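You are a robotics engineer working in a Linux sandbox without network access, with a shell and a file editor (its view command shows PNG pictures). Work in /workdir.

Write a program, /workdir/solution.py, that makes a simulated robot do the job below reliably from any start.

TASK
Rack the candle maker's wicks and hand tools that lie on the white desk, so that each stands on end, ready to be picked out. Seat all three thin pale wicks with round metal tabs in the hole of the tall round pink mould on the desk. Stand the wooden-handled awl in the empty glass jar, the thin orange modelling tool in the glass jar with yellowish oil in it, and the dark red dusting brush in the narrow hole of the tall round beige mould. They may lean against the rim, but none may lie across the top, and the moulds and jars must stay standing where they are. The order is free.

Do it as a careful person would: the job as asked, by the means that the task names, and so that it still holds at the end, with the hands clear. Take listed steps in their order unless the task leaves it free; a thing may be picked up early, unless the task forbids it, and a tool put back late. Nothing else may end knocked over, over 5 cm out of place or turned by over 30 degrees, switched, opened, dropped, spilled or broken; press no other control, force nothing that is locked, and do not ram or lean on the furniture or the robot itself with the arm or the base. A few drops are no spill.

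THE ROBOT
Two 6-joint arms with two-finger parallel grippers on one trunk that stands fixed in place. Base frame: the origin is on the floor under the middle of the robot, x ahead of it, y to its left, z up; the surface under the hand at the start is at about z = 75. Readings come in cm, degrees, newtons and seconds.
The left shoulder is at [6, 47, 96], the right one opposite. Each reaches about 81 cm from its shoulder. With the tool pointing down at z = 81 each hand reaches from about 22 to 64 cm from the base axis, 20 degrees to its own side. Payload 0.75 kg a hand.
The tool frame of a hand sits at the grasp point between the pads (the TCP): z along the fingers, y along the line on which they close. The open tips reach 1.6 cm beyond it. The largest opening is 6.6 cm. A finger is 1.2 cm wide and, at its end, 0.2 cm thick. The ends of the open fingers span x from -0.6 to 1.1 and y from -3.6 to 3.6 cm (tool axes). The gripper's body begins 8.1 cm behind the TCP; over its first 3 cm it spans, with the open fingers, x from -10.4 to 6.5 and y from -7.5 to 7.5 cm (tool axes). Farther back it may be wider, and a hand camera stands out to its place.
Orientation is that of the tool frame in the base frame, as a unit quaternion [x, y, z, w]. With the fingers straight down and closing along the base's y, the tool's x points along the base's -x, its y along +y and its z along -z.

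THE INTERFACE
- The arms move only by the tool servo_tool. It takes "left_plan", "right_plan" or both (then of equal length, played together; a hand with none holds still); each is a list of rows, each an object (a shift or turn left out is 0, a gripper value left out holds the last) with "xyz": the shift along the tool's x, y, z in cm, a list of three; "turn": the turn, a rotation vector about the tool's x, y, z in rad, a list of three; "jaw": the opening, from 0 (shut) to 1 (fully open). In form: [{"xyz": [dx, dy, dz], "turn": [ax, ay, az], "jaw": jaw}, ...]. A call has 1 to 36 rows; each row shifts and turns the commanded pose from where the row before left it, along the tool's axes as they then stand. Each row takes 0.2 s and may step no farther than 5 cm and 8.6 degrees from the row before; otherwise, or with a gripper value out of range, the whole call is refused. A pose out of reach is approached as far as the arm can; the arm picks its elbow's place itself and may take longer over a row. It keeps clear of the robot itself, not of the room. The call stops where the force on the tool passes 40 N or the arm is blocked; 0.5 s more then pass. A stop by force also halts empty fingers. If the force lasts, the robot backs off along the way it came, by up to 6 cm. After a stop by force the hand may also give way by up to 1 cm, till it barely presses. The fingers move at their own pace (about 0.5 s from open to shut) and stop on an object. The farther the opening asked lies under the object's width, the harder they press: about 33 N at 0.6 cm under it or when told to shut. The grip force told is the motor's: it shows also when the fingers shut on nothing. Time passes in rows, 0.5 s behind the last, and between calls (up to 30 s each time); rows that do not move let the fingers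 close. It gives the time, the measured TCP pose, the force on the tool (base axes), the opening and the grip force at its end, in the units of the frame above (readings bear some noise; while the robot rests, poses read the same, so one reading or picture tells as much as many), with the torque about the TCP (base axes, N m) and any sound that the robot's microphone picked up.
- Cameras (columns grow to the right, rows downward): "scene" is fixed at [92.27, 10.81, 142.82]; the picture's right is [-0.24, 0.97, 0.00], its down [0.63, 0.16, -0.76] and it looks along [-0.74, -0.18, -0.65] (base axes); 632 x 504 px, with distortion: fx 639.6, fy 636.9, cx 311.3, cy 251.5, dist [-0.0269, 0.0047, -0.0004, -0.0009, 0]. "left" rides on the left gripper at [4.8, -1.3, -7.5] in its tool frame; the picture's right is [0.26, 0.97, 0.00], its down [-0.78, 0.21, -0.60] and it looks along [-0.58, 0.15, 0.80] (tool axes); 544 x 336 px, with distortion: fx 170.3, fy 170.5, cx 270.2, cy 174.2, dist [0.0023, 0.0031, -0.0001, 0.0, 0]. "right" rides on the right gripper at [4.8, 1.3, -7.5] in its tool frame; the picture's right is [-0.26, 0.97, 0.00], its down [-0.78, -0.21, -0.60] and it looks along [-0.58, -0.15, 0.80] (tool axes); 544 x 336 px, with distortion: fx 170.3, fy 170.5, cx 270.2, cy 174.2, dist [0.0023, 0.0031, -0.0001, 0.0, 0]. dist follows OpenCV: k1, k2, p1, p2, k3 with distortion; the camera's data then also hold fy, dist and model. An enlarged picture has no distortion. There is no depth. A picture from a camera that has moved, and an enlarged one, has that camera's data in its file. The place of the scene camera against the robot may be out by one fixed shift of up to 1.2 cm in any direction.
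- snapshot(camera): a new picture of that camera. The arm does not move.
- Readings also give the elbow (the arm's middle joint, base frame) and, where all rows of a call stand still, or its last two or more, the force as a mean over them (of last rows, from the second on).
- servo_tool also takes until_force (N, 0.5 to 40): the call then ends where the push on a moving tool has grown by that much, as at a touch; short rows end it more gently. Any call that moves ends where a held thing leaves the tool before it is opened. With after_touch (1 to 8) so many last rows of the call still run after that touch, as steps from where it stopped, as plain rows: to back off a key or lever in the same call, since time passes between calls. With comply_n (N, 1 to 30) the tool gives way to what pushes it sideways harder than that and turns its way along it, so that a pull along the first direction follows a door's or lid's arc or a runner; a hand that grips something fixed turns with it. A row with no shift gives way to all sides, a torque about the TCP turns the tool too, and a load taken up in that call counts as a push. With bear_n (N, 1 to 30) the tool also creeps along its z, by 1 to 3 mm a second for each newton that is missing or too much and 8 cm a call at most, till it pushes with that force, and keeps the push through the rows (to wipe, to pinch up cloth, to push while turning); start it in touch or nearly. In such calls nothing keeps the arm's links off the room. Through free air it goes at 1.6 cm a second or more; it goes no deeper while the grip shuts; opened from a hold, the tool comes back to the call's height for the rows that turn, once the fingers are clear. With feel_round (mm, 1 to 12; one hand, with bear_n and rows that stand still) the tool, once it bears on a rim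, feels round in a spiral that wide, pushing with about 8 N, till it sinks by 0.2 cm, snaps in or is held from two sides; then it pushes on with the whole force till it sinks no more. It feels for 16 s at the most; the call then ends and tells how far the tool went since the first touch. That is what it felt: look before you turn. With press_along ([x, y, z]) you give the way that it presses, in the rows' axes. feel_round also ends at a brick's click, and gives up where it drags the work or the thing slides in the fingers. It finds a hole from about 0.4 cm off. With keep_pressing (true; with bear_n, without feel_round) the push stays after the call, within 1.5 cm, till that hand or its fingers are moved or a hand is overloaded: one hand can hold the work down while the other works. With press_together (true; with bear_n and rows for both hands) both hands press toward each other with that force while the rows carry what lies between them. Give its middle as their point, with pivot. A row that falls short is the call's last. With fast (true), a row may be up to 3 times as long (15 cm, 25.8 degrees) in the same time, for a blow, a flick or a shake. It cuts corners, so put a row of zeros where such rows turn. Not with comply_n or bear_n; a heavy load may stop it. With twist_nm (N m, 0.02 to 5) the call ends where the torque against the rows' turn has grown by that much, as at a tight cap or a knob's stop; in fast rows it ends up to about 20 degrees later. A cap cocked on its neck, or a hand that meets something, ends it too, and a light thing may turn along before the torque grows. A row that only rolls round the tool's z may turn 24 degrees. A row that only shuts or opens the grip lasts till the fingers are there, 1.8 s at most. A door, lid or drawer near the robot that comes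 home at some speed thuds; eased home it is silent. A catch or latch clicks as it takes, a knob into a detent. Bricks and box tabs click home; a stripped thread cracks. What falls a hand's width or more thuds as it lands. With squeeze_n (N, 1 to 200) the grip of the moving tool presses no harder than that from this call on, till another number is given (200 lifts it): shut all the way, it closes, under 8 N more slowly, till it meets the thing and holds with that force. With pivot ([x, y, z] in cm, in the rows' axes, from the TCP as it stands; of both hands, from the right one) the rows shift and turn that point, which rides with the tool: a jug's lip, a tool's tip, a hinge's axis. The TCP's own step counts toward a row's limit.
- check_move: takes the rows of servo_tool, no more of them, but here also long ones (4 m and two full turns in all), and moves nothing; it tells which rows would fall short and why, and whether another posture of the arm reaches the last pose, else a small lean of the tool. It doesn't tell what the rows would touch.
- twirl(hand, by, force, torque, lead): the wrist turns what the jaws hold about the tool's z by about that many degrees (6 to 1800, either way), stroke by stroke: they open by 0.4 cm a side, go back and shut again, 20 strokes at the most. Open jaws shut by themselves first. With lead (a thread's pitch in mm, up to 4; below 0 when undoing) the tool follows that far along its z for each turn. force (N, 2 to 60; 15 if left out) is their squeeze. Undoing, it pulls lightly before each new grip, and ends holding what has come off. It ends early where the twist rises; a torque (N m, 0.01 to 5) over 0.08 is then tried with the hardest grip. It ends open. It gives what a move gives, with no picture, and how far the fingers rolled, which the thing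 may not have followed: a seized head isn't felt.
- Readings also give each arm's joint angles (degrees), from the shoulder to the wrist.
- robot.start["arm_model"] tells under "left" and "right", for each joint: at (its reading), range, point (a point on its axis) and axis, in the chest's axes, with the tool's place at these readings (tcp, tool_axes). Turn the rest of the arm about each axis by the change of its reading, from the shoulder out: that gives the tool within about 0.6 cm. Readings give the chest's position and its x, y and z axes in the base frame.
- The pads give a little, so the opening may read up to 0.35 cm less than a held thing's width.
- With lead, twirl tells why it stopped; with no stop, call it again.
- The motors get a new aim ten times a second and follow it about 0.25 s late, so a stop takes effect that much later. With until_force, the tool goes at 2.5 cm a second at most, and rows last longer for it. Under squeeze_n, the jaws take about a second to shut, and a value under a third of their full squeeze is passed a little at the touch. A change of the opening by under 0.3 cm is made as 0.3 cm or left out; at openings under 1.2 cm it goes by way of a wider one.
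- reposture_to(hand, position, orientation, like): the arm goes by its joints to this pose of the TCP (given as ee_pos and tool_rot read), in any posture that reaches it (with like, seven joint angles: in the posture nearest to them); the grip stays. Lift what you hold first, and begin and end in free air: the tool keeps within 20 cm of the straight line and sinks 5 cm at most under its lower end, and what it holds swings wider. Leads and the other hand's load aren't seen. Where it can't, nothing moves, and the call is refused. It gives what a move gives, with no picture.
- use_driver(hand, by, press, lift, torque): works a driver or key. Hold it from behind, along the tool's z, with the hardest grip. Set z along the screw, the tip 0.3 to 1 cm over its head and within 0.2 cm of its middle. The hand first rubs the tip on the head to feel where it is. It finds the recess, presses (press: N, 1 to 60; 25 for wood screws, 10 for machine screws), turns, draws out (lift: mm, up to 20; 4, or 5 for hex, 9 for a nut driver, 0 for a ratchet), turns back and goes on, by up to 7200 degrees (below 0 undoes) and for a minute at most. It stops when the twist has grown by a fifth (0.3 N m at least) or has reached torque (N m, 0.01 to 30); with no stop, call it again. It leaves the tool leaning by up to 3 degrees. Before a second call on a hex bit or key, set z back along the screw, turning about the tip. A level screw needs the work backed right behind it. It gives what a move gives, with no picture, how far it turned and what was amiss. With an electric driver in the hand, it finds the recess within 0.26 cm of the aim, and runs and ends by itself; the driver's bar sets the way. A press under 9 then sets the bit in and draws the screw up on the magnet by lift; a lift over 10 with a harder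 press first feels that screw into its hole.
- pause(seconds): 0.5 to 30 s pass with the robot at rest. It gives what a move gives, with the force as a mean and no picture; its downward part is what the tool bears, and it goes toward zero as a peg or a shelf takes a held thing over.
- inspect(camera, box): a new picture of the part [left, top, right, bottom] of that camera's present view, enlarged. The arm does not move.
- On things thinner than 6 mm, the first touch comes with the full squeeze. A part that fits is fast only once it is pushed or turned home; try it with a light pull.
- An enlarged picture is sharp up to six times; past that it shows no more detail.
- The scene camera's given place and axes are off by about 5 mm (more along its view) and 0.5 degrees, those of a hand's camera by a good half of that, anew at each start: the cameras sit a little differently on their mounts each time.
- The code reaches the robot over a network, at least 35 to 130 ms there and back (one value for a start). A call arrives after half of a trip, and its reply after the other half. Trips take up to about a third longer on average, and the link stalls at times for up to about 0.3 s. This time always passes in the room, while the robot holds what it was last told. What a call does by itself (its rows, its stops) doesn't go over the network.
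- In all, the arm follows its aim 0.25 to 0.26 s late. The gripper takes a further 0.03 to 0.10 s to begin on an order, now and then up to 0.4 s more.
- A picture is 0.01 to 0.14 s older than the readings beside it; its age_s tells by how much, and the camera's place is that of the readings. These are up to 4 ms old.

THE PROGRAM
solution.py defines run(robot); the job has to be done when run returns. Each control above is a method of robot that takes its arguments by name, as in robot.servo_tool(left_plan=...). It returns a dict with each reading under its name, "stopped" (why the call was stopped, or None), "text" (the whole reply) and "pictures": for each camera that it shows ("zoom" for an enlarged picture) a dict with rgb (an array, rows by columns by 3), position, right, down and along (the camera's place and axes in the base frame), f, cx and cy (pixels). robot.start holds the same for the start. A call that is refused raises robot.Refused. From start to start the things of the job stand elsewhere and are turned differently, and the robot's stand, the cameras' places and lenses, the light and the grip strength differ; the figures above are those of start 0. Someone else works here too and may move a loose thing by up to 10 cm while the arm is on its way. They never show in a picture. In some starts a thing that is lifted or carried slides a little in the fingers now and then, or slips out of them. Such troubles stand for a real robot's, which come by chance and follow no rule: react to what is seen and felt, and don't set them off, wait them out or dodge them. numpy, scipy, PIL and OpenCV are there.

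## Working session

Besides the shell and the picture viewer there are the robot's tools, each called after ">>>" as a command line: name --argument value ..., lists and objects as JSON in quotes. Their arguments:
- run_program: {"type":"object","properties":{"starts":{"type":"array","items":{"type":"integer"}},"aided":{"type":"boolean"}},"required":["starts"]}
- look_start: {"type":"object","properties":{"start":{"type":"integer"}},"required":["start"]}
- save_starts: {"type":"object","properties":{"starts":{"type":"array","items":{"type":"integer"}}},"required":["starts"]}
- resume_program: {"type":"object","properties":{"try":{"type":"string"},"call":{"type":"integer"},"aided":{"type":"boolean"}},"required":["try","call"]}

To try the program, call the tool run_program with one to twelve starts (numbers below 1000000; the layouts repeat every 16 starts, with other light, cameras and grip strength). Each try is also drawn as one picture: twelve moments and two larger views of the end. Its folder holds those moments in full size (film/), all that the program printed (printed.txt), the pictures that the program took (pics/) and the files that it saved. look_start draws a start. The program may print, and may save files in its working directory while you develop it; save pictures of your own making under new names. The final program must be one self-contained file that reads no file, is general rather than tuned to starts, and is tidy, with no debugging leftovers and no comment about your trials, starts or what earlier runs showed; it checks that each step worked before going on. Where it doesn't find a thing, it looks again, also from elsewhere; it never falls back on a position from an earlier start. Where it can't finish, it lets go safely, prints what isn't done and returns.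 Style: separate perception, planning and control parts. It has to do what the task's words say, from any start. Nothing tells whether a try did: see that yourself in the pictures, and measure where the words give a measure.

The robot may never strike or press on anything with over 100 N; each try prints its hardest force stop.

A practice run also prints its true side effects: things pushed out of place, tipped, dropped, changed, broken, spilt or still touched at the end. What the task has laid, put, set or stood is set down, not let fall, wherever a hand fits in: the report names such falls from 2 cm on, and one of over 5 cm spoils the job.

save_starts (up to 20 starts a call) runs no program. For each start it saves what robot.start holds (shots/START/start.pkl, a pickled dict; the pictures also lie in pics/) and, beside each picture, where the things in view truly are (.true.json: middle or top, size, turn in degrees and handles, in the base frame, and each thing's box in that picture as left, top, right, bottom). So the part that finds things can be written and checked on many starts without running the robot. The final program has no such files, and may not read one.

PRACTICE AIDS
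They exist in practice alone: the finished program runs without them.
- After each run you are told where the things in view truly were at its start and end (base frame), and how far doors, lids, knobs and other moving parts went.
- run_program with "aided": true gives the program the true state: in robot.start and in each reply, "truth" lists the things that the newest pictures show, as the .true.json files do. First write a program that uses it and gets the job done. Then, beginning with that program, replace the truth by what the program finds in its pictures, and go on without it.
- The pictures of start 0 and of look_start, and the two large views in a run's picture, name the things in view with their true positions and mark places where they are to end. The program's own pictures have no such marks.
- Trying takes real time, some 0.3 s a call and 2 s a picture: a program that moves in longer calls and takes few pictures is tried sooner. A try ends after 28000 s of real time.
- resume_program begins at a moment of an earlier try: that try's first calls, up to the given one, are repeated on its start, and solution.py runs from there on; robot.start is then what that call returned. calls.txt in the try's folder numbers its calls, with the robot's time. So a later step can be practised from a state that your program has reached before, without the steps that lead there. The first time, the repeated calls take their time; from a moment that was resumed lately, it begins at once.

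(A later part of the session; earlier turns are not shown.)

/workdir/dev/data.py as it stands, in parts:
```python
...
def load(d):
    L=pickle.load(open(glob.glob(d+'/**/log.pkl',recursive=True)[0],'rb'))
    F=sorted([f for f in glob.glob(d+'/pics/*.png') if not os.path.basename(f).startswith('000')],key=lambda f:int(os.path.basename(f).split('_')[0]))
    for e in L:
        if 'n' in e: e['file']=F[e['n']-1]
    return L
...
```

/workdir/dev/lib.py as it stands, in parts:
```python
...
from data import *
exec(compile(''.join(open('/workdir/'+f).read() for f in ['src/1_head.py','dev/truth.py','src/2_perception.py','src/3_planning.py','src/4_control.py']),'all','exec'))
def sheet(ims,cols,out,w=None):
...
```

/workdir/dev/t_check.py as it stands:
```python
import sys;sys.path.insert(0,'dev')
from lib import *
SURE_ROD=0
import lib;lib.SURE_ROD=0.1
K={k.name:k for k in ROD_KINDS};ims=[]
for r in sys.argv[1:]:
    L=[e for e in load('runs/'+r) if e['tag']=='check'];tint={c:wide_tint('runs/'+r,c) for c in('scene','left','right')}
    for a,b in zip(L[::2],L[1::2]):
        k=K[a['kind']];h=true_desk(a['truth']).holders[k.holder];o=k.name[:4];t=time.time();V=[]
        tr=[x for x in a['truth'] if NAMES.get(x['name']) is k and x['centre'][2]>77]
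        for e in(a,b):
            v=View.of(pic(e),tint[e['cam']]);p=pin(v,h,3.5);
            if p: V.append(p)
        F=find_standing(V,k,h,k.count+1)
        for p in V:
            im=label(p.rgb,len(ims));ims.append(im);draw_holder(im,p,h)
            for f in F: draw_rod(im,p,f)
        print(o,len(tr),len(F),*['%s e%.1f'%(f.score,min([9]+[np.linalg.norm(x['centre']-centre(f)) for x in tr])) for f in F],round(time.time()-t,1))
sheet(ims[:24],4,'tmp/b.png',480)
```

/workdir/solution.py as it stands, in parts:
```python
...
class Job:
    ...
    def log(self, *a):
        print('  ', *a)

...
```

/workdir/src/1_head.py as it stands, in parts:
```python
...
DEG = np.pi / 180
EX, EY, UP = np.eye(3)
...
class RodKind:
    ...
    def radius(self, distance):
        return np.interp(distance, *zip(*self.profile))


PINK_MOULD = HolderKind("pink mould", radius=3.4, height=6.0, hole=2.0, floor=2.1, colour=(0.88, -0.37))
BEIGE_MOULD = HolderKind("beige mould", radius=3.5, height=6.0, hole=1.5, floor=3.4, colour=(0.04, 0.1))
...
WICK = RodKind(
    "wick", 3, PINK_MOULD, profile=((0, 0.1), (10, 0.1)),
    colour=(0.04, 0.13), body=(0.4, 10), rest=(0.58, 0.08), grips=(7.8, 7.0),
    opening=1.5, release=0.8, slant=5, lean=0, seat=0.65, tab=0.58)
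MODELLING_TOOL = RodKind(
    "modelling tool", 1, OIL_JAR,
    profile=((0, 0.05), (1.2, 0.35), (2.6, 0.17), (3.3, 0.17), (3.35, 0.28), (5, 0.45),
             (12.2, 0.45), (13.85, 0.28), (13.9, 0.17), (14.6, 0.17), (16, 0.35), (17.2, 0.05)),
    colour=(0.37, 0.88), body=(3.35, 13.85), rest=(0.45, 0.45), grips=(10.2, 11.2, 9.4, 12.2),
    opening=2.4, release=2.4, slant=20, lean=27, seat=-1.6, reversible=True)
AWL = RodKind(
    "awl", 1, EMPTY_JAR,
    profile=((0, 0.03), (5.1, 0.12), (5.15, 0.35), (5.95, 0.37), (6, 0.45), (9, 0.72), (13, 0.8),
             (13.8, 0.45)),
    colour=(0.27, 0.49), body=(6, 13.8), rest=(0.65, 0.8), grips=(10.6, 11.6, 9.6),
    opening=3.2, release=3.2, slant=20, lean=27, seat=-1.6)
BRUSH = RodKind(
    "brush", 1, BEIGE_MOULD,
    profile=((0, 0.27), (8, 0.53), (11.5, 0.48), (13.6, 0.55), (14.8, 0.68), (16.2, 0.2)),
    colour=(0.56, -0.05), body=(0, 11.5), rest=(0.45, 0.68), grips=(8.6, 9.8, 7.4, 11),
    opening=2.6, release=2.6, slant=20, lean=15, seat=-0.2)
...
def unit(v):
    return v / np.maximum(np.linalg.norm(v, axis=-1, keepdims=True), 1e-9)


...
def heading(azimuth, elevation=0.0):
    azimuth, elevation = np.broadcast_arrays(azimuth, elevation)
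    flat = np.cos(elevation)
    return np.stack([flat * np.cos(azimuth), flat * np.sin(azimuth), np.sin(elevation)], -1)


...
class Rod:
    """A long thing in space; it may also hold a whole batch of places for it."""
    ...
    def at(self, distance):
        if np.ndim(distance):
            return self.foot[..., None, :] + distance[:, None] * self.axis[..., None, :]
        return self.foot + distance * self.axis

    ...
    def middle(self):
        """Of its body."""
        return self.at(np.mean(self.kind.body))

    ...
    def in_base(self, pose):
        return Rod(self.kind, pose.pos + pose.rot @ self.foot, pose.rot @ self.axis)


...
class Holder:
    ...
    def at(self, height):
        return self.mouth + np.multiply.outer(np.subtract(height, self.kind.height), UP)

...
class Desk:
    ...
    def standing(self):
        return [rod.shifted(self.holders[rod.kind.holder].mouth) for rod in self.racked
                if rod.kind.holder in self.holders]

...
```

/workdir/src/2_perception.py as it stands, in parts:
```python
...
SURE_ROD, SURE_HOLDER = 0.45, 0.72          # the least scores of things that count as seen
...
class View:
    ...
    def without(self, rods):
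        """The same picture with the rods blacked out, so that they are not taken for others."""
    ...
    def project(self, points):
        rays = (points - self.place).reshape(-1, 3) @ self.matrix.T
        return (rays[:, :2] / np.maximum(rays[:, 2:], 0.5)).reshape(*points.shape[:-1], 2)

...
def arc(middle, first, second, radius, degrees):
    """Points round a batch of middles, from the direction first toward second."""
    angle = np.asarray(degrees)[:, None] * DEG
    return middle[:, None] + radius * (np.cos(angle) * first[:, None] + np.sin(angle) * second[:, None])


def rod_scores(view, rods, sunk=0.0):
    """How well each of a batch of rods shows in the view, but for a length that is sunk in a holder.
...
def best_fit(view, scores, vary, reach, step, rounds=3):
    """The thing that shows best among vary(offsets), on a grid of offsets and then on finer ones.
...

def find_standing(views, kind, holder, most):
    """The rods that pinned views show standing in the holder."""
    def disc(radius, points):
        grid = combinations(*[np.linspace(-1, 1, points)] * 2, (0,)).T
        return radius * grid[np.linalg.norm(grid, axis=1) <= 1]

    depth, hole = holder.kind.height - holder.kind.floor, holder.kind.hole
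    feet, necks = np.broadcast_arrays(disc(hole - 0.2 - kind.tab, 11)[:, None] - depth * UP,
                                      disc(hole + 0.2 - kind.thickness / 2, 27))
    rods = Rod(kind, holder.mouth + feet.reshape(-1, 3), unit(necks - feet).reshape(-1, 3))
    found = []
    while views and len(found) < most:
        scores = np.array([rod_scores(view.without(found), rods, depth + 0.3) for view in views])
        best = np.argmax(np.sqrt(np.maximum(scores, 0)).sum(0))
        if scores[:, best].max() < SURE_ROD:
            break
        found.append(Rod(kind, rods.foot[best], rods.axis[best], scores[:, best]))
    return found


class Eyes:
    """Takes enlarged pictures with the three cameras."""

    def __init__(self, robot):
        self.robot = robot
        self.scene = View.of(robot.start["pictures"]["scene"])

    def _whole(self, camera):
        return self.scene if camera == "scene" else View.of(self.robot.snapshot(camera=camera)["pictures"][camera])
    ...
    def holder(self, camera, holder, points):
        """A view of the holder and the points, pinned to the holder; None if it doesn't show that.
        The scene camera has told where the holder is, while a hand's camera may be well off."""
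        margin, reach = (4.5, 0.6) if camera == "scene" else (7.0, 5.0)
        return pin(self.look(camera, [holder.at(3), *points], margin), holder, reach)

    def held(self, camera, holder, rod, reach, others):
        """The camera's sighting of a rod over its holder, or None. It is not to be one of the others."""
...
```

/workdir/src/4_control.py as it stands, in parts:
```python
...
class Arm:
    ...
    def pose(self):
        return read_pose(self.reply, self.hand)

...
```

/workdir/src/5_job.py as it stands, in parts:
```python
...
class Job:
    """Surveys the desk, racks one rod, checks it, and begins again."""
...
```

```bash
cd /workdir && python - <<'F'
s=open('src/2_perception.py').read()
a=s.index('def find_standing');b=s.index('class Eyes')
s=s[:a]+'''def find_standing(views, kind, holder, most):
    """The rods that pinned views show standing in the holder."""
    depth, hole = holder.kind.height - holder.kind.floor, holder.kind.hole

    def within(radius, x, y):
        return (x * EX + y * EY) * radius / np.maximum(np.hypot(x, y), radius)

    def vary(foot_x, foot_y, neck_x, neck_y):
        foot = within(hole - kind.tab, foot_x, foot_y) - depth * UP
        return Rod(kind, holder.mouth + foot, unit(within(hole + 0.2, neck_x, neck_y) - foot))

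    def scores(all_views, rods):
        each = np.array([rod_scores(view, rods, depth + 0.3) for view in all_views])
        return np.sqrt(np.maximum(each, 0.1)).mean(0) ** 2

    found = []
    reach = np.array([hole - kind.tab] * 2 + [hole] * 2)
    while len(found) < most:
        rod = best_fit([view.without(found) for view in views], scores, vary, reach, reach / [4, 4, 11, 11], 2)
        if rod.score < SURE_ROD:
            break
        found.append(rod)
    return found


'''+s[b:]
open('src/2_perception.py','w').write(s)
F
sed -i "s/'%s e%.1f'/'%.2f(%.1f)'/; s/for f in F: draw_rod/for f in F[:len(tr)]: draw_rod/" dev/t_check.py; python dev/t_check.py 010_start1 010_start4 009_start0 009_start3 010_start5
```

```text
wick 1 4 0.88(0.1) 0.27(0.1) 0.27(0.3) 0.27(0.2) 3.1
wick 2 4 0.68(0.5) 0.77(0.2) 0.27(0.3) 0.27(0.3) 3.1
wick 3 4 0.80(0.2) 0.87(0.5) 0.79(1.4) 0.56(0.3) 3.8
mode 1 2 0.89(0.2) 0.26(1.5) 1.3
awl 1 2 0.86(1.2) 0.33(0.6) 1.2
brus 1 2 0.89(0.7) 0.26(0.4) 1.3
wick 1 4 0.85(0.2) 0.29(0.3) 0.29(0.3) 0.29(0.3) 3.6
wick 2 4 0.90(0.1) 0.56(0.2) 0.43(1.2) 0.28(0.1) 3.6
wick 3 4 0.83(0.2) 0.84(0.2) 0.67(0.5) 0.53(1.1) 4.0
mode 1 2 0.77(0.2) 0.28(5.0) 1.4
awl 1 2 0.42(1.7) 0.54(1.1) 1.1
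brus 1 2 0.87(0.4) 0.26(0.7) 1.3
wick 1 4 0.76(0.3) 0.28(0.2) 0.29(0.2) 0.29(0.2) 3.4
wick 2 4 0.76(0.2) 0.41(0.5) 0.52(0.5) 0.28(0.6) 3.3
wick 3 4 0.83(0.2) 0.69(1.1) 0.48(0.5) 0.33(0.4) 3.4
mode 0 2 0.10(9.0) 0.26(9.0) 1.2
wick 1 4 0.74(1.1) 0.43(0.6) 0.28(0.6) 0.28(0.6) 3.9
wick 2 4 0.75(0.3) 0.76(0.4) 0.55(1.0) 0.27(0.6) 4.1
wick 3 4 0.84(0.1) 0.69(0.3) 0.87(0.2) 0.27(0.2) 4.0
mode 1 2 0.44(0.2) 0.26(0.8) 1.4
awl 0 2 0.16(9.0) 0.27(9.0) 1.3
wick 1 4 0.83(0.2) 0.27(0.2) 0.27(0.3) 0.27(0.2) 4.2
wick 2 4 0.78(0.2) 0.65(0.4) 0.54(0.1) 0.26(0.6) 4.1
```

```bash
cd /workdir && df -h . | tail -1 && du -sh runs && sed -i 's/        if rod.score < SURE_ROD:\r//' src/2_perception.py && python - <<'F'
s=open('src/2_perception.py').read()
s=s.replace('''        if rod.score < SURE_ROD:
            break''','''        if rod.score < SURE_ROD - 0.06:
            break''')
open('src/2_perception.py','w').write(s)
F
cat > dev/debug.py <<'F'

# ---- development wrapper
import pickle,traceback,time as _time
np.set_printoptions(precision=2,suppress=True,linewidth=200)
NAMES={'tabbed wick':WICK,'wooden awl':AWL,'orange modelling tool':MODELLING_TOOL,'dusting brush':BRUSH}
class Rec:
    def __init__(s,robot): s.r=robot;s.start=robot.start;s.Refused=robot.Refused;s.aided='truth' in robot.start;s.n=0;s.c=0;s.t=0;s.log=[]
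    def __getattr__(s,name):
        def call(**k):
            s.c+=1;r=getattr(s.r,name)(**k)
            if 'time_s' in r: s.t=r['time_s']
            if r.get('pictures'): s.n+=1
            if name=='reposture_to': L('REPOSTURE')
            if name=='check_move' and any('fall short' in a for a in r): L('CHECK',r['text'][:400])
            return r
        return call
R=None
def L(*a): print('%4.0f c%d'%(R.t,R.c),*a,flush=True)
def draw_rod(im,v,r,c=(0,0,255)):
    s=np.linspace(0,r.kind.length,40);side=unit(np.cross(r.axis,r.foot-v.place));Q=r.kind.radius(s)[:,None]+(0.15 if r.kind.tab else 0)
    P=v.project(np.r_[r.at(s)+Q*side,(r.at(s)-Q*side)[::-1]]);cv2.polylines(im,[np.int32(P*16)],True,c,1,cv2.LINE_AA,4)
    P=v.project(arc(r.foot[None],side[None],np.cross(side,r.axis)[None],r.kind.tab or .1,np.arange(0,360,20))[0]);cv2.polylines(im,[np.int32(P*16)],True,(0,200,0),1,cv2.LINE_AA,4)
def draw_holder(im,v,h,c=(0,0,255)):
    for r,z in((h.kind.hole,0),(h.kind.radius,0),(h.kind.radius,h.kind.height)):
        for p in v.project(h.mouth-z*UP+r*heading(np.arange(0,360,10)*DEG)): cv2.circle(im,tuple(np.int32(p*16)),12,c,-1,cv2.LINE_AA,4)
def plain(x): return ('rod',x.kind.name,x.foot,x.axis) if isinstance(x,Rod) else ('holder',x.kind.name,x.mouth) if isinstance(x,Holder) else [plain(y) for y in x] if isinstance(x,(list,tuple)) else x
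def save(tag,v,rods=(),holders=(),text='',args=()):
    im=np.ascontiguousarray(np.clip(v.rgb,0,255).astype(np.uint8))
    for r in rods: draw_rod(im,v,r)
    for h in holders: draw_holder(im,v,h)
    cv2.putText(im,'c%d %s %s'%(R.c,tag,text),(4,22),0,0.7,(255,0,0),2)
    R.log.append(dict(tag=tag,c=R.c,n=getattr(v,'n',R.n),place=v.place,matrix=v.matrix,tint=v.tint,args=plain(args),jpg=cv2.imencode('.jpg',im[...,::-1],[1,80])[1]))
def wrap(owner,name):
    def deco(f):
        g=globals()[name] if owner is None else getattr(owner,name)
        h=lambda *a,**k:f(g,*a,**k)
        globals().__setitem__(name,h) if owner is None else setattr(owner,name,h)
    return deco
def truth(kind,near):
    T=R.snapshot(camera='scene')['truth']
    nm={PINK_MOULD:'tall pink tulip mould',BEIGE_MOULD:'tall rosebud mould'}.get(kind.holder,'empty candle jar')
    h=min([np.array(o['centre']) for o in T if o['name']==nm],key=lambda c:np.linalg.norm(c-near),default=near);h=np.r_[h[:2],75+kind.holder.height]
    return h,[(np.array(o['centre'])-h,o['tilt'],o['foot_top_z'][0]) for o in T if NAMES.get(o['name']) is kind and o['centre'][2]>77]
@wrap(Eyes,'_part')
def _(g,*a): v=g(*a);v.n=R.n;return v
@wrap(Eyes,'look')
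def _(g,*a): R.v=g(*a);return R.v
@wrap(Eyes,'plan')
def _(g,*a): n=R.n;R.v=g(*a);R.v.n=(n+1,R.n);return R.v
@wrap(None,'fit_lying')
def _(g,*a): R.fit=g(*a);return R.fit
@wrap(None,'fit_holder')
def _(g,*a): R.fit=g(*a);return R.fit
@wrap(Eyes,'lying')
def _(g,s,hand,rod,reach):
    try: return g(s,hand,rod,reach)
    finally: f=R.fit;save('close',R.v,[f],text='%.2f'%f.score,args=(rod,reach));L('  close %.2f'%f.score,(f.middle-rod.middle)[:2],'%.1f'%np.degrees(np.cross(rod.axis,f.axis)[2]))
@wrap(None,'pin')
def _(g,v,h,reach):
    p=g(v,h,reach);f=R.fit;R.pin='%.2f %s'%(f.score,(f.mouth-h.mouth)[:2].round(1));R.h=h
    save('pin' if p else 'nopin',p or v,[],[h if p else f],R.pin,(h,reach))
    if not p: L('  NOPIN',reach,R.pin)
    return p
@wrap(None,'fit_held')
def _(g,v,rod,reach):
    f=g(v,rod,reach);save('held',v,[f],[R.h],'%.2f pin %s'%(f.score,R.pin),(rod,reach));L('    held %.2f'%f.score,f.foot-rod.foot,'pin',R.pin);return f
@wrap(None,'fuse')
def _(g,*a): R.fused=g(*a);return R.fused
@wrap(None,'find_standing')
def _(g,views,kind,h,most):
    F=g(views,kind,h,most)
    for v in views: save('stand',v,F,[h],' '.join('%.2f'%f.score for f in F),(h,most))
    L('  standing %d/%d views %d'%(len(F),most,len(views)),*['%.2f %s t%.0f'%(f.score,(f.at(kind.length/2)-h.mouth).round(1),np.degrees(np.arccos(f.axis[2]))) for f in F])
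    if R.aided: L('      true',*['%s t%s f%s'%t for t in truth(kind,h.mouth)[1]])
    return F
@wrap(Job,'measure')
def _(g,s,arm,rough):
    g(s,arm,rough);k=s.held.kind;h=s.desk.holders[k.holder];rod=s.held.in_base(arm.pose);o=''
    if R.aided:
        m,T=truth(k,h.mouth);c=rod.at(k.length/2)-h.mouth
        if T: t=min(T,key=lambda t:np.linalg.norm(t[0]-c));o='ERR %s true tilt %s anchor %s'%(c-t[0],t[1] if k.tab else '',(h.mouth-m)[:2].round(1))
    L('  measured','rough' if rough else 'fine',rod.foot-h.mouth,'doubt %.2f mis %.1f tilt %.1f'%(R.fused[1],R.fused[0].score,np.degrees(np.arccos(rod.axis[2]))),o)
@wrap(Job,'take_in')
def _(g,s,cam):
    g(s,cam);d=s.desk;save('plan',R.v,d.lying+d.standing(),d.holders.values(),cam)
    L('survey',cam,*['%s %.2f %s'%(k.name[0],h.score,h.mouth[:2].round(1)) for k,h in d.holders.items()],'|',*['%s %.2f %s'%(r.kind.name[0],r.score,r.middle[:2].round()) for r in d.lying])
@wrap(Job,'rack')
def _(g,s,x): L('RACK',x.rod.kind.name,x.rod.middle,'%.1f'%x.cost,x.hand,x.style,(x.joints/DEG).round());g(s,x)
@wrap(None,'plan_seating')
def _(g,*a,**k):
    p=g(*a,**k)
    if p and not k: L('  seating %.1f'%p.cost,(p.joints/DEG).round(),p.seat,'away',p.away)
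    return p
@wrap(Arm,'feel_down')
def _(g,s,target,beyond,point=np.zeros(3),step=0.3):
    m=g(s,target,beyond,point,step);L('  feel',m,s.pose.pos+s.pose.rot@point-target);return m
@wrap(Arm,'set_jaws')
def _(g,s,o,wait=0):
    b=s.gap;g(s,o,wait)
    if wait: L('  jaws',b,'->',s.gap)
def run(robot):
    global R
    R=Rec(robot);t=_time.process_time()
    with open('out.txt','w') as f, contextlib.redirect_stdout(f):
        try: Job(R).run()
        except Exception: print('CRASH',traceback.format_exc())
        L('end; cpu %.0f'%(_time.process_time()-t))
    pickle.dump(R.log,open('log.pkl','wb'))
    print(''.join(l[:110] for l in open('out.txt') if l[0].isalpha())[-700:])
F
cat > dev/build.sh <<'F'
cd /workdir; cat src/1_head.py src/2_perception.py src/3_planning.py src/4_control.py src/5_job.py > solution.py
[ "$1" = final ] || cat dev/debug.py >> solution.py
python -c "exec(open('solution.py').read())"
F
cat > dev/see.py <<'F'
import sys,pickle,glob,cv2,numpy as np
# see.py runs expr(tag,c) cols width [slice]
ims=[]
for r in sys.argv[1].split(','):
  for d in sorted(glob.glob('/workdir/runs/'+r)):
    L=pickle.load(open(glob.glob(d+'/**/log.pkl',recursive=True)[0],'rb'))
    I=[cv2.imdecode(e['jpg'],1) for e in L if eval(sys.argv[2],dict(e))]
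    if len(sys.argv)>5: I=eval('I['+sys.argv[5]+']')
    for i in I: cv2.putText(i,d.split('/')[-1],(4,46),0,0.6,(0,0,255),2)
    ims+=I
cols,w=int(sys.argv[3]),int(sys.argv[4])
ims=[cv2.resize(i,(w,i.shape[0]*w//i.shape[1]),interpolation=cv2.INTER_AREA) for i in ims]
H=max(i.shape[0] for i in ims);o=np.zeros((-(-len(ims)//cols)*H,cols*w,3),np.uint8)
for k,i in enumerate(ims): o[k//cols*H:k//cols*H+i.shape[0],k%cols*w:k%cols*w+w]=i
cv2.imwrite('/workdir/tmp/a.png',o);print(len(ims),o.shape)
F
sh dev/build.sh
```

```text
/dev/vda        252G  2.1G   80G   3% /
556M	runs
```

>>> run_program --starts '[0,3]' --aided true

```text
start 0: the program ran to its end; ended at 484 s after 543 calls; force stops 0; side effects: none; picture: runs/014_start0/film.png
truly, at the start (base frame, cm): tabbed wick middle [27.0, 20.0, 75.3], turned -90.0 degrees; tall pink tulip mould middle [41.8, 21.4, 78.0], turned -148.0 degrees; tabbed wick middle [37.0, 12.0, 75.4], turned -90.0 degrees; tabbed wick middle [27.0, 28.0, 75.3], turned -90.0 degrees; wooden awl middle [24.3, 5.0, 75.7], turned -96.0 degrees; empty candle jar middle [50.3, -5.6, 78.4], turned -169.0 degrees; orange modelling tool middle [34.2, -11.8, 75.5], turned -89.0 degrees; empty candle jar middle [49.4, 7.4, 78.4], turned -178.0 degrees; dusting brush middle [24.8, -21.8, 75.6], turned -86.0 degrees; tall rosebud mould middle [46.7, -23.8, 78.0], turned 87.0 degrees; warming plate middle [68.8, 26.3, 80.4], turned -88.0 degrees; warming plate cord middle [59.9, -24.0, 75.7]
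truly, at the end (base frame, cm): tabbed wick middle [40.2, 22.0, 82.0], turned 128.0 degrees; tall pink tulip mould middle [41.8, 21.4, 78.0], turned -148.0 degrees; tabbed wick middle [41.6, 20.7, 82.0], turned 141.0 degrees; tabbed wick middle [42.3, 21.9, 82.0], turned 125.0 degrees; wooden awl middle [51.2, -4.4, 81.2], turned -137.0 degrees; empty candle jar middle [50.3, -5.6, 78.4], turned -169.0 degrees; orange modelling tool middle [51.4, 6.1, 82.4], turned -26.0 degrees; empty candle jar middle [49.0, 7.4, 78.4], turned -177.0 degrees; dusting brush middle [50.6, -22.9, 84.8], turned 11.0 degrees; tall rosebud mould middle [46.7, -23.8, 78.0], turned 87.0 degrees
truly, parts that move: fan rotor turns from 0 (shut) to 360 (open) degrees: 0 at the start, 0 to 0 on the way, 0 at the end; fan button slides from 0 (shut) to 2 (open) mm: -0 at the start, -0 to -0 on the way, -0 at the end; dial turns from 0 (shut) to 355 (open) degrees: 0 at the start, 0 to 0 on the way, 0 at the end; wick case lid turns from 0 (shut) to 125 (open) degrees: -0 at the start, -0 to -0 on the way, -0 at the end
Trying again: the wick caught on its way in
All wicks and tools stand in their holders.

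start 3: the program ran to its end; ended at 408 s after 564 calls; force stops 0; side effects: none; picture: runs/014_start3/film.png
truly, at the start (base frame, cm): tabbed wick middle [32.0, 20.0, 75.3], turned -90.0 degrees; tall pink tulip mould middle [49.6, 23.8, 78.0], turned 20.0 degrees; tabbed wick middle [42.0, 12.0, 75.4], turned -90.0 degrees; tabbed wick middle [32.0, 28.0, 75.3], turned -90.0 degrees; wooden awl middle [34.4, 4.4, 75.7], turned -176.0 degrees; empty candle jar middle [49.0, -1.0, 78.4], turned -90.0 degrees; orange modelling tool middle [36.4, -10.3, 75.5], turned -91.0 degrees; empty candle jar middle [57.8, 3.8, 78.4], turned -157.0 degrees; dusting brush middle [43.0, -32.0, 75.6], turned -145.0 degrees; tall rosebud mould middle [44.9, -12.8, 78.0], turned 7.0 degrees; warming plate cord middle [64.9, -24.0, 75.7]; warming plate middle [73.8, 26.3, 80.4], turned -88.0 degrees
truly, at the end (base frame, cm): tabbed wick middle [48.8, 22.2, 82.0], turned -132.0 degrees; tall pink tulip mould middle [49.6, 23.8, 78.0], turned 20.0 degrees; tabbed wick middle [49.3, 24.4, 82.0], turned 0.0 degrees; tabbed wick middle [50.3, 23.5, 82.0], turned -126.0 degrees; wooden awl middle [50.2, -0.7, 81.2], turned 175.0 degrees; empty candle jar middle [48.8, -0.7, 78.4], turned -85.0 degrees; orange modelling tool middle [58.2, 6.5, 82.4], turned -97.0 degrees; empty candle jar middle [57.8, 3.8, 78.4], turned -157.0 degrees; dusting brush middle [49.2, -13.4, 84.8], turned -6.0 degrees; tall rosebud mould middle [44.9, -12.8, 78.0], turned 7.0 degrees
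truly, parts that move: fan button slides from 0 (shut) to 2 (open) mm: -0 at the start, -0 to -0 on the way, -0 at the end; fan rotor turns from 0 (shut) to 360 (open) degrees: 0 at the start, 0 to 0 on the way, 0 at the end; dial turns from 0 (shut) to 355 (open) degrees: 0 at the start, 0 to 0 on the way, 0 at the end; top drawer unit drawer slides from 0 (shut) to 535 (open) mm: 0 at the start, 0 to 0 on the way, 0 at the end
All wicks and tools stand in their holders.
```

```bash
cd /workdir && cat runs/014_start0/out.txt | cut -c1-190
```

```text
   4 c14 survey scene p 0.99 [42.1 21.2] b 0.93 [ 46.7 -23.8] j 0.95 [49.6  7.3] e 0.80 [50.4 -5.6] | a 1.10 [25.  8.] b 1.10 [ 25. -20.] m 1.04 [ 34. -12.] w 0.85 [37. 12.] w 0.74 [27. 28.]
   4 c14 RACK wick [37.33 11.79 75.32] 0.7 left [7.8 1.  5.  0. ] [-44.  37.  76.  -4.  70. -43.]
  11 c19   close 0.64 [-0.61 -0.27] 2.2
  16 c25   close 0.72 [0.64 0.16] 0.0
  22 c31   feel True [-0.15  0.14  0.19]
  23 c32   jaws 1.45 -> 0.09
  25 c33   seating 0.1 [-18.  23. 140.  43. -76. -11.] [-0.33 -0.56 -3.9 ] away [-0.47  0.82  0.33]
  29 c37     held 0.85 [-1.19 -0.85  0.33] pin 0.97 [0.1 0. ]
  35 c42     held 0.76 [ 0.61  0.36 -0.02] pin 0.82 [-0.5 -2.1]
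  35 c43   measured rough [-1.53 -1.48  3.49] doubt 0.16 mis 0.4 tilt 1.9 ERR [0.12 0.13 0.08] true tilt 1 anchor [0.6 0.5]
  42 c51     held 1.05 [-0.15 -0.01  0.02] pin 0.94 [-0. -0.]
  42 c53     held 0.87 [ 0.29  0.32 -0.24] pin 0.88 [-1.4 -3. ]
  42 c54   measured fine [-0.42 -0.5   0.95] doubt 0.12 mis 0.2 tilt 1.8 ERR [ 0.02  0.11 -0.06] true tilt 3 anchor [0.9 0.4]
  52 c64   feel False [ 0.06 -0.01 -0.22]
  53 c65   jaws 0.09 -> 0.77
  61 c71   standing 1/1 views 2 0.89 [-0.1 -0.6  1.1] t5
  61 c72       true [-0.2 -0.7  1. ] t0 f77.0
  66 c84 survey scene p 0.98 [42.7 21.8] b 0.93 [ 47.4 -23.1] j 0.95 [50.2  8. ] e 0.81 [51.  -4.9] | a 1.10 [25.  9.] b 1.10 [ 25. -19.] m 1.04 [ 35. -11.] a 0.73 [22. 40.] w 0.72 [28. 28.]
  66 c84 RACK wick [27.66 28.35 75.32] 4.6 left [7.8 1.  5.  0. ] [-48.  -2. 139.   6.  39. 127.]
  76 c89   close 0.68 [-0.79 -0.51] 3.0
  81 c95   close 0.60 [0.89 0.31] -0.2
  86 c100   feel True [-0.    0.23  0.07]
  87 c101   jaws 1.5 -> 0.09
  89 c102   seating 3.2 [-35.  20. 149.  -5. -76.   1.] [ 0.33  0.56 -3.9 ] away [-0.82  0.47  0.33]
  95 c106     held 1.12 [-0.21 -0.81  0.12] pin 0.95 [-0.   0.1]
 101 c111     held 0.58 [-0.08 -0.13 -0.21] pin 0.86 [-1.2 -2.6]
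 101 c112   measured rough [-0.08  1.79  3.18] doubt 0.17 mis 0.1 tilt 1.0 ERR [-0.17  0.19 -0.22] true tilt 3 anchor [0.7 0.6]
 105 c117     held 1.17 [-0.01 -0.04  0.11] pin 0.94 [-0.   0.1]
 105 c119     held 0.78 [ 0.4   0.29 -0.14] pin 0.84 [-1.7 -3.3]
 105 c120   measured fine [0.47 0.47 1.09] doubt 0.13 mis 0.1 tilt 1.2 ERR [-0.12  0.13 -0.11] true tilt 2 anchor [0.8 0.6]
 117 c132   feel False [ 0.06 -0.    0.22]
 118 c133   jaws 0.09 -> 0.77
 126 c139   standing 2/2 views 2 0.87 [-0.1 -0.6  1.1] t4 0.54 [0.7 0.6 1.1] t4
 126 c140       true [-0.2 -0.7  1. ] t0 f77.0 [0.5 0.5 1. ] t0 f77.0
 132 c152 survey scene p 0.98 [42.6 22. ] b 0.93 [ 47.3 -22.9] j 0.95 [50.1  8.2] e 0.81 [50.9 -4.7] | a 1.10 [25.  9.] b 1.10 [ 25. -19.] m 1.04 [ 35. -11.] a 0.72 [22. 41.] w 0.67 [27. 21.
 132 c152 RACK wick [27.35 20.66 75.32] 4.9 left [7.8 1.  5.  0. ] [-58.   7. 127.   6.  43. 117.]
 142 c157   close 0.80 [-0.49 -0.76] 2.7
 147 c163   close 0.80 [-0.15  0.15] 0.5
 153 c169   feel True [0.15 0.19 0.18]
 154 c170   jaws 1.48 -> 0.07
 156 c171   seating 3.3 [ -7.  25. 134.  70. -80. -20.] [-0.56  0.32 -3.9 ] away [-0.24  0.91  0.33]
 162 c175     held 0.75 [ 1.03 -0.92 -1.39] pin 0.96 [-0.  0.]
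 167 c180     held 0.19 [-0.3  -1.13 -1.7 ] pin 0.89 [-1.  -2.4]
 167 c180     held 0.82 [-1.65  1.51 -0.62] pin 0.89 [-1.  -2.4]
 167 c181   measured rough [-0.65  0.82  2.33] doubt 0.34 mis 4.6 tilt 2.6 ERR [ 1.53 -0.23 -0.88] true tilt 2 anchor [-0.6  0.6]
 176 c190     held 0.75 [ 0.25 -0.06  0.24] pin 0.95 [-0.  0.]
 176 c192     held 0.21 [ 0.29 -0.99 -0.55] pin 0.76 [-0.2 -3.1]
 176 c192     held 0.78 [-1.24  1.01 -0.1 ] pin 0.76 [-0.2 -3.1]
 176 c193   measured fine [-0.88  0.52  0.82] doubt 0.27 mis 3.8 tilt 4.5 ERR [ 1.03 -0.01 -0.99] true tilt 1 anchor [0.2 0.4]
 186 c204   feel True [ 0.13 -0.31  2.67]
Trying again: the wick caught on its way in
 196 c219 survey scene p 0.98 [42.  21.8] b 0.93 [ 46.7 -23.1] j 0.96 [49.3  7.9] e 0.81 [50.3 -4.9] | a 1.10 [24.  9.] b 1.10 [ 25. -19.] m 1.04 [ 34. -11.] a 0.69 [22. 40.]
 196 c219   seating 3.6 [-46.  15. 151. -22. -73.   0.] [-0.56  0.32 -3.9 ] away [-0.86  0.4   0.33]
 204 c222     held 0.91 [-1.31 -0.4   0.75] pin 0.95 [-0.  0.]
 209 c227     held 0.95 [1.53 0.36 0.27] pin 0.89 [-1.2 -3.1]
 209 c228   measured rough [-3.45  0.81  4.15] doubt 0.19 mis 0.6 tilt 4.7 ERR [-0.33  0.27 -0.17] true tilt 4 anchor [0.8 0.5]
 216 c235     held 1.07 [-0.2   0.01  0.07] pin 0.92 [-0.1  0. ]
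 216 c237     held 0.82 [ 0.51  0.18 -0.04] pin 0.91 [-1.7 -3.1]
 216 c238   measured fine [-0.49  0.25  1.21] doubt 0.13 mis 0.1 tilt 0.6 ERR [-0.1   0.1  -0.09] true tilt 1 anchor [0.7 0.6]
 227 c249   feel False [-0.09 -0.02  0.08]
 228 c250   jaws 0.09 -> 0.77
 236 c256   standing 2/3 views 2 0.79 [-1.5  0.8  1. ] t12 0.84 [-0.3 -0.8  1.1] t3
 236 c257       true [-1.6  0.6  1. ] t12 f77.0 [-0.2 -0.7  1. ] t0 f77.0 [0.5 0.5 1. ] t0 f77.0
 243 c262   standing 2/3 views 3 0.75 [-1.4  0.8  0.9] t15 0.68 [-0.3 -0.7  1.1] t5
 243 c263       true [-1.6  0.6  1. ] t12 f77.0 [-0.2 -0.7  1. ] t0 f77.0 [0.5 0.5 1. ] t0 f77.0
 252 c268   standing 3/3 views 4 0.68 [-0.2 -0.6  1.1] t2 0.53 [-1.4  0.8  0.9] t15 0.40 [0.4 0.5 1.1] t2
 252 c269       true [-1.6  0.6  1. ] t12 f77.0 [-0.2 -0.7  1. ] t0 f77.0 [0.5 0.5 1. ] t0 f77.0
 261 c281 survey scene p 0.99 [42.4 22. ] b 0.93 [ 47.1 -22.9] j 0.96 [49.9  8.2] e 0.82 [50.8 -4.7] | a 1.10 [25.  9.] b 1.10 [ 25. -19.] m 1.04 [ 35. -11.] a 0.74 [22. 41.]
 261 c281 RACK modelling tool [ 34.58 -11.17  75.45] 0.9 right [10.2  1.  25.   0. ] [ 41.  20. 113.  33.  35. 106.]
 269 c286   close 1.05 [-0.64 -0.75] 4.3
 274 c292   close 1.03 [-0.01  0.5 ] 0.7
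 280 c298   feel True [-0.05 -0.12  0.06]
 281 c299   jaws 2.41 -> 0.75
 283 c300   seating 0.2 [ 53.  47.  51. -27.  40.  63.] [-1.39  0.8  -6.1 ] away [-0.82 -0.46  0.33]
 287 c304     held 0.93 [-0.79  1.43  0.56] pin 0.94 [-0. -0.]
 292 c309     held 0.84 [0.11 0.24 0.7 ] pin 0.74 [0. 0.]
 292 c310   measured rough [-0.44  1.22  3.91] doubt 0.34 mis 0.1 tilt 28.9 ERR [0.41 0.17 0.35] true tilt  anchor [ 0.4 -1.1]
 300 c320     held 0.90 [-0.07  0.07  0.09] pin 0.90 [ 0. -0.]
 300 c322     held 0.87 [-0.2   0.02  0.13] pin 0.75 [-0.3  1.1]
 300 c323   measured fine [0.05 0.06 1.55] doubt 0.31 mis 0.0 tilt 27.1 ERR [0.43 0.18 0.41] true tilt  anchor [ 0.4 -1.1]
 321 c346   feel True [ 0.13 -0.    0.54]
 323 c347   jaws 0.75 -> 2.45
 328 c353   standing 1/1 views 2 0.82 [ 2.4 -1.4  0.7] t38
 328 c354       true [ 2.4 -1.3  0.6] t53 f75.3
 332 c366 survey scene p 0.99 [42.4 20.1] b 0.93 [ 47.1 -24.8] j 0.82 [49.5  6.3] e 0.82 [50.7 -6.6] | a 1.10 [25.  7.] b 1.10 [ 25. -21.] a 0.72 [22. 39.]
 332 c366 RACK awl [24.83  6.83 75.76] 2.2 left [10.6  1.  18.  10. ] [ -55.   22.  106.  -26.   47. -123.]
 339 c371   close 1.02 [-0.31  1.09] 1.3
 340 c374   close 0.99 [ 0.08 -0.06] 0.3
 345 c380   close 0.94 [ 0.1  -0.06] -0.3
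 351 c386   feel True [0.17 0.15 0.42]
 352 c387   jaws 3.2 -> 1.38
 354 c388   seating 0.2 [ -57.   42.   65. -115.  -43.   69.] [-0.8  -1.39 -6.1 ] away [-0.93  0.19  0.33]
 359 c392     held 1.01 [ 0.78 -0.02 -0.25] pin 0.89 [ 0. -0.]
 365 c397     held 0.65 [-0.7   0.56 -1.25] pin 0.66 [-1.5 -1.2]
 365 c398   measured rough [ 0.33 -0.06  2.  ] doubt 0.54 mis 0.2 tilt 25.1 ERR [-0.33 -0.12 -0.75] true tilt  anchor [0.5 0.5]
 373 c407     held 1.02 [-0.71  0.36 -0.06] pin 0.91 [ 0. -0.]
 373 c409     held 0.71 [-0.13  0.35  0.56] pin 0.71 [-1.9 -1.7]
 373 c410   measured fine [0.07 0.35 1.39] doubt 0.53 mis 0.1 tilt 26.9 ERR [-0.03 -0.12 -0.36] true tilt  anchor [0.1 0.5]
 389 c428   feel False [-0.05  0.06  0.06]
 391 c429   jaws 1.38 -> 3.16
 400 c439   standing 1/1 views 2 0.92 [ 0.8  1.2 -0.7] t38
 400 c440       true [ 0.9  1.2 -0.6] t61 f75.0
 404 c452 survey scene p 0.99 [42.  21.6] b 0.93 [ 46.8 -23.3] j 0.82 [49.3  7.7] e 0.74 [50.4 -5.1] | b 1.10 [ 25. -19.] a 0.73 [22. 40.]
 404 c452 RACK brush [ 24.64 -19.17  75.53] 1.9 right [  8.6  -1.   10.  -10. ] [ 44.   8. 127.  19.  48. -62.]
 412 c457   close 0.97 [-0.33 -1.32] 4.3
 414 c460   close 1.00 [-0.01  0.1 ] -0.3
 418 c466   close 1.02 [0.09 0.36] -0.0
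 424 c472   feel True [-0.09 -0.04  0.09]
 425 c473   jaws 2.55 -> 0.83
 427 c474   seating 0.0 [  3.  27. 112.  92.  69.  57.] [-0.2 -0.  -2.6] away [-0.19 -0.92  0.33]
 434 c478     held 1.01 [ 0.1  -0.48 -0.09] pin 0.88 [-0.1  0.1]
 439 c483     held 1.08 [-1.06 -0.77 -1.1 ] pin 0.91 [0.3 1.3]
 439 c484   measured rough [-0.86 -1.24  1.85] doubt 0.13 mis 0.3 tilt 16.8 ERR [0.08 0.15 0.1 ] true tilt  anchor [0.2 0.3]
 447 c493     held 1.04 [-0.04 -0.1  -0.07] pin 0.83 [-0.1  0.2]
 447 c495     held 1.08 [-0.09 -0.31 -0.21] pin 0.91 [-0.2  0.2]
 447 c496   measured fine [-0.25 -0.18  0.69] doubt 0.10 mis 0.1 tilt 14.3 ERR [ 0.25  0.05 -0.06] true tilt  anchor [0.2 0.4]
 457 c507   feel False [-0.05  0.01  0.12]
 459 c508   jaws 0.83 -> 2.64
 465 c514   standing 1/1 views 2 0.54 [2.6 1.8 4.1] t34
 465 c515       true [3.9 0.9 3.8] t80 f78.1
 470 c527 survey scene p 0.99 [42.3 21.5] b 0.82 [ 47.  -23.4] j 0.81 [49.4  7.6] e 0.74 [50.6 -5.2] | a 0.71 [22. 40.]
 470 c528   standing 3/3 views 1 1.02 [ 0.8 -0.8  0.8] t19 1.00 [1.8 0.2 0.9] t17 0.79 [-1.4  0.8  0.8] t19
 470 c529       true [-1.6  0.6  1. ] t12 f77.0 [-0.2 -0.7  1. ] t0 f77.0 [0.5 0.5 1. ] t0 f77.0
 470 c530   standing 1/1 views 1 0.82 [ 2.4 -1.7  0.6] t38
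 470 c531       true [ 2.4 -1.3  0.6] t53 f75.3
 470 c532   standing 1/1 views 1 0.93 [ 0.7  1.7 -0.5] t35
 470 c533       true [ 0.9  1.2 -0.6] t61 f75.0
 470 c534   standing 0/1 views 1
 470 c535       true [3.9 0.9 3.8] t80 f78.1
 480 c540   standing 1/1 views 2 0.47 [3.6 1.1 3.5] t41
 480 c541       true [3.9 0.9 3.8] t80 f78.1
All wicks and tools stand in their holders.
 484 c543 end; cpu 46
```

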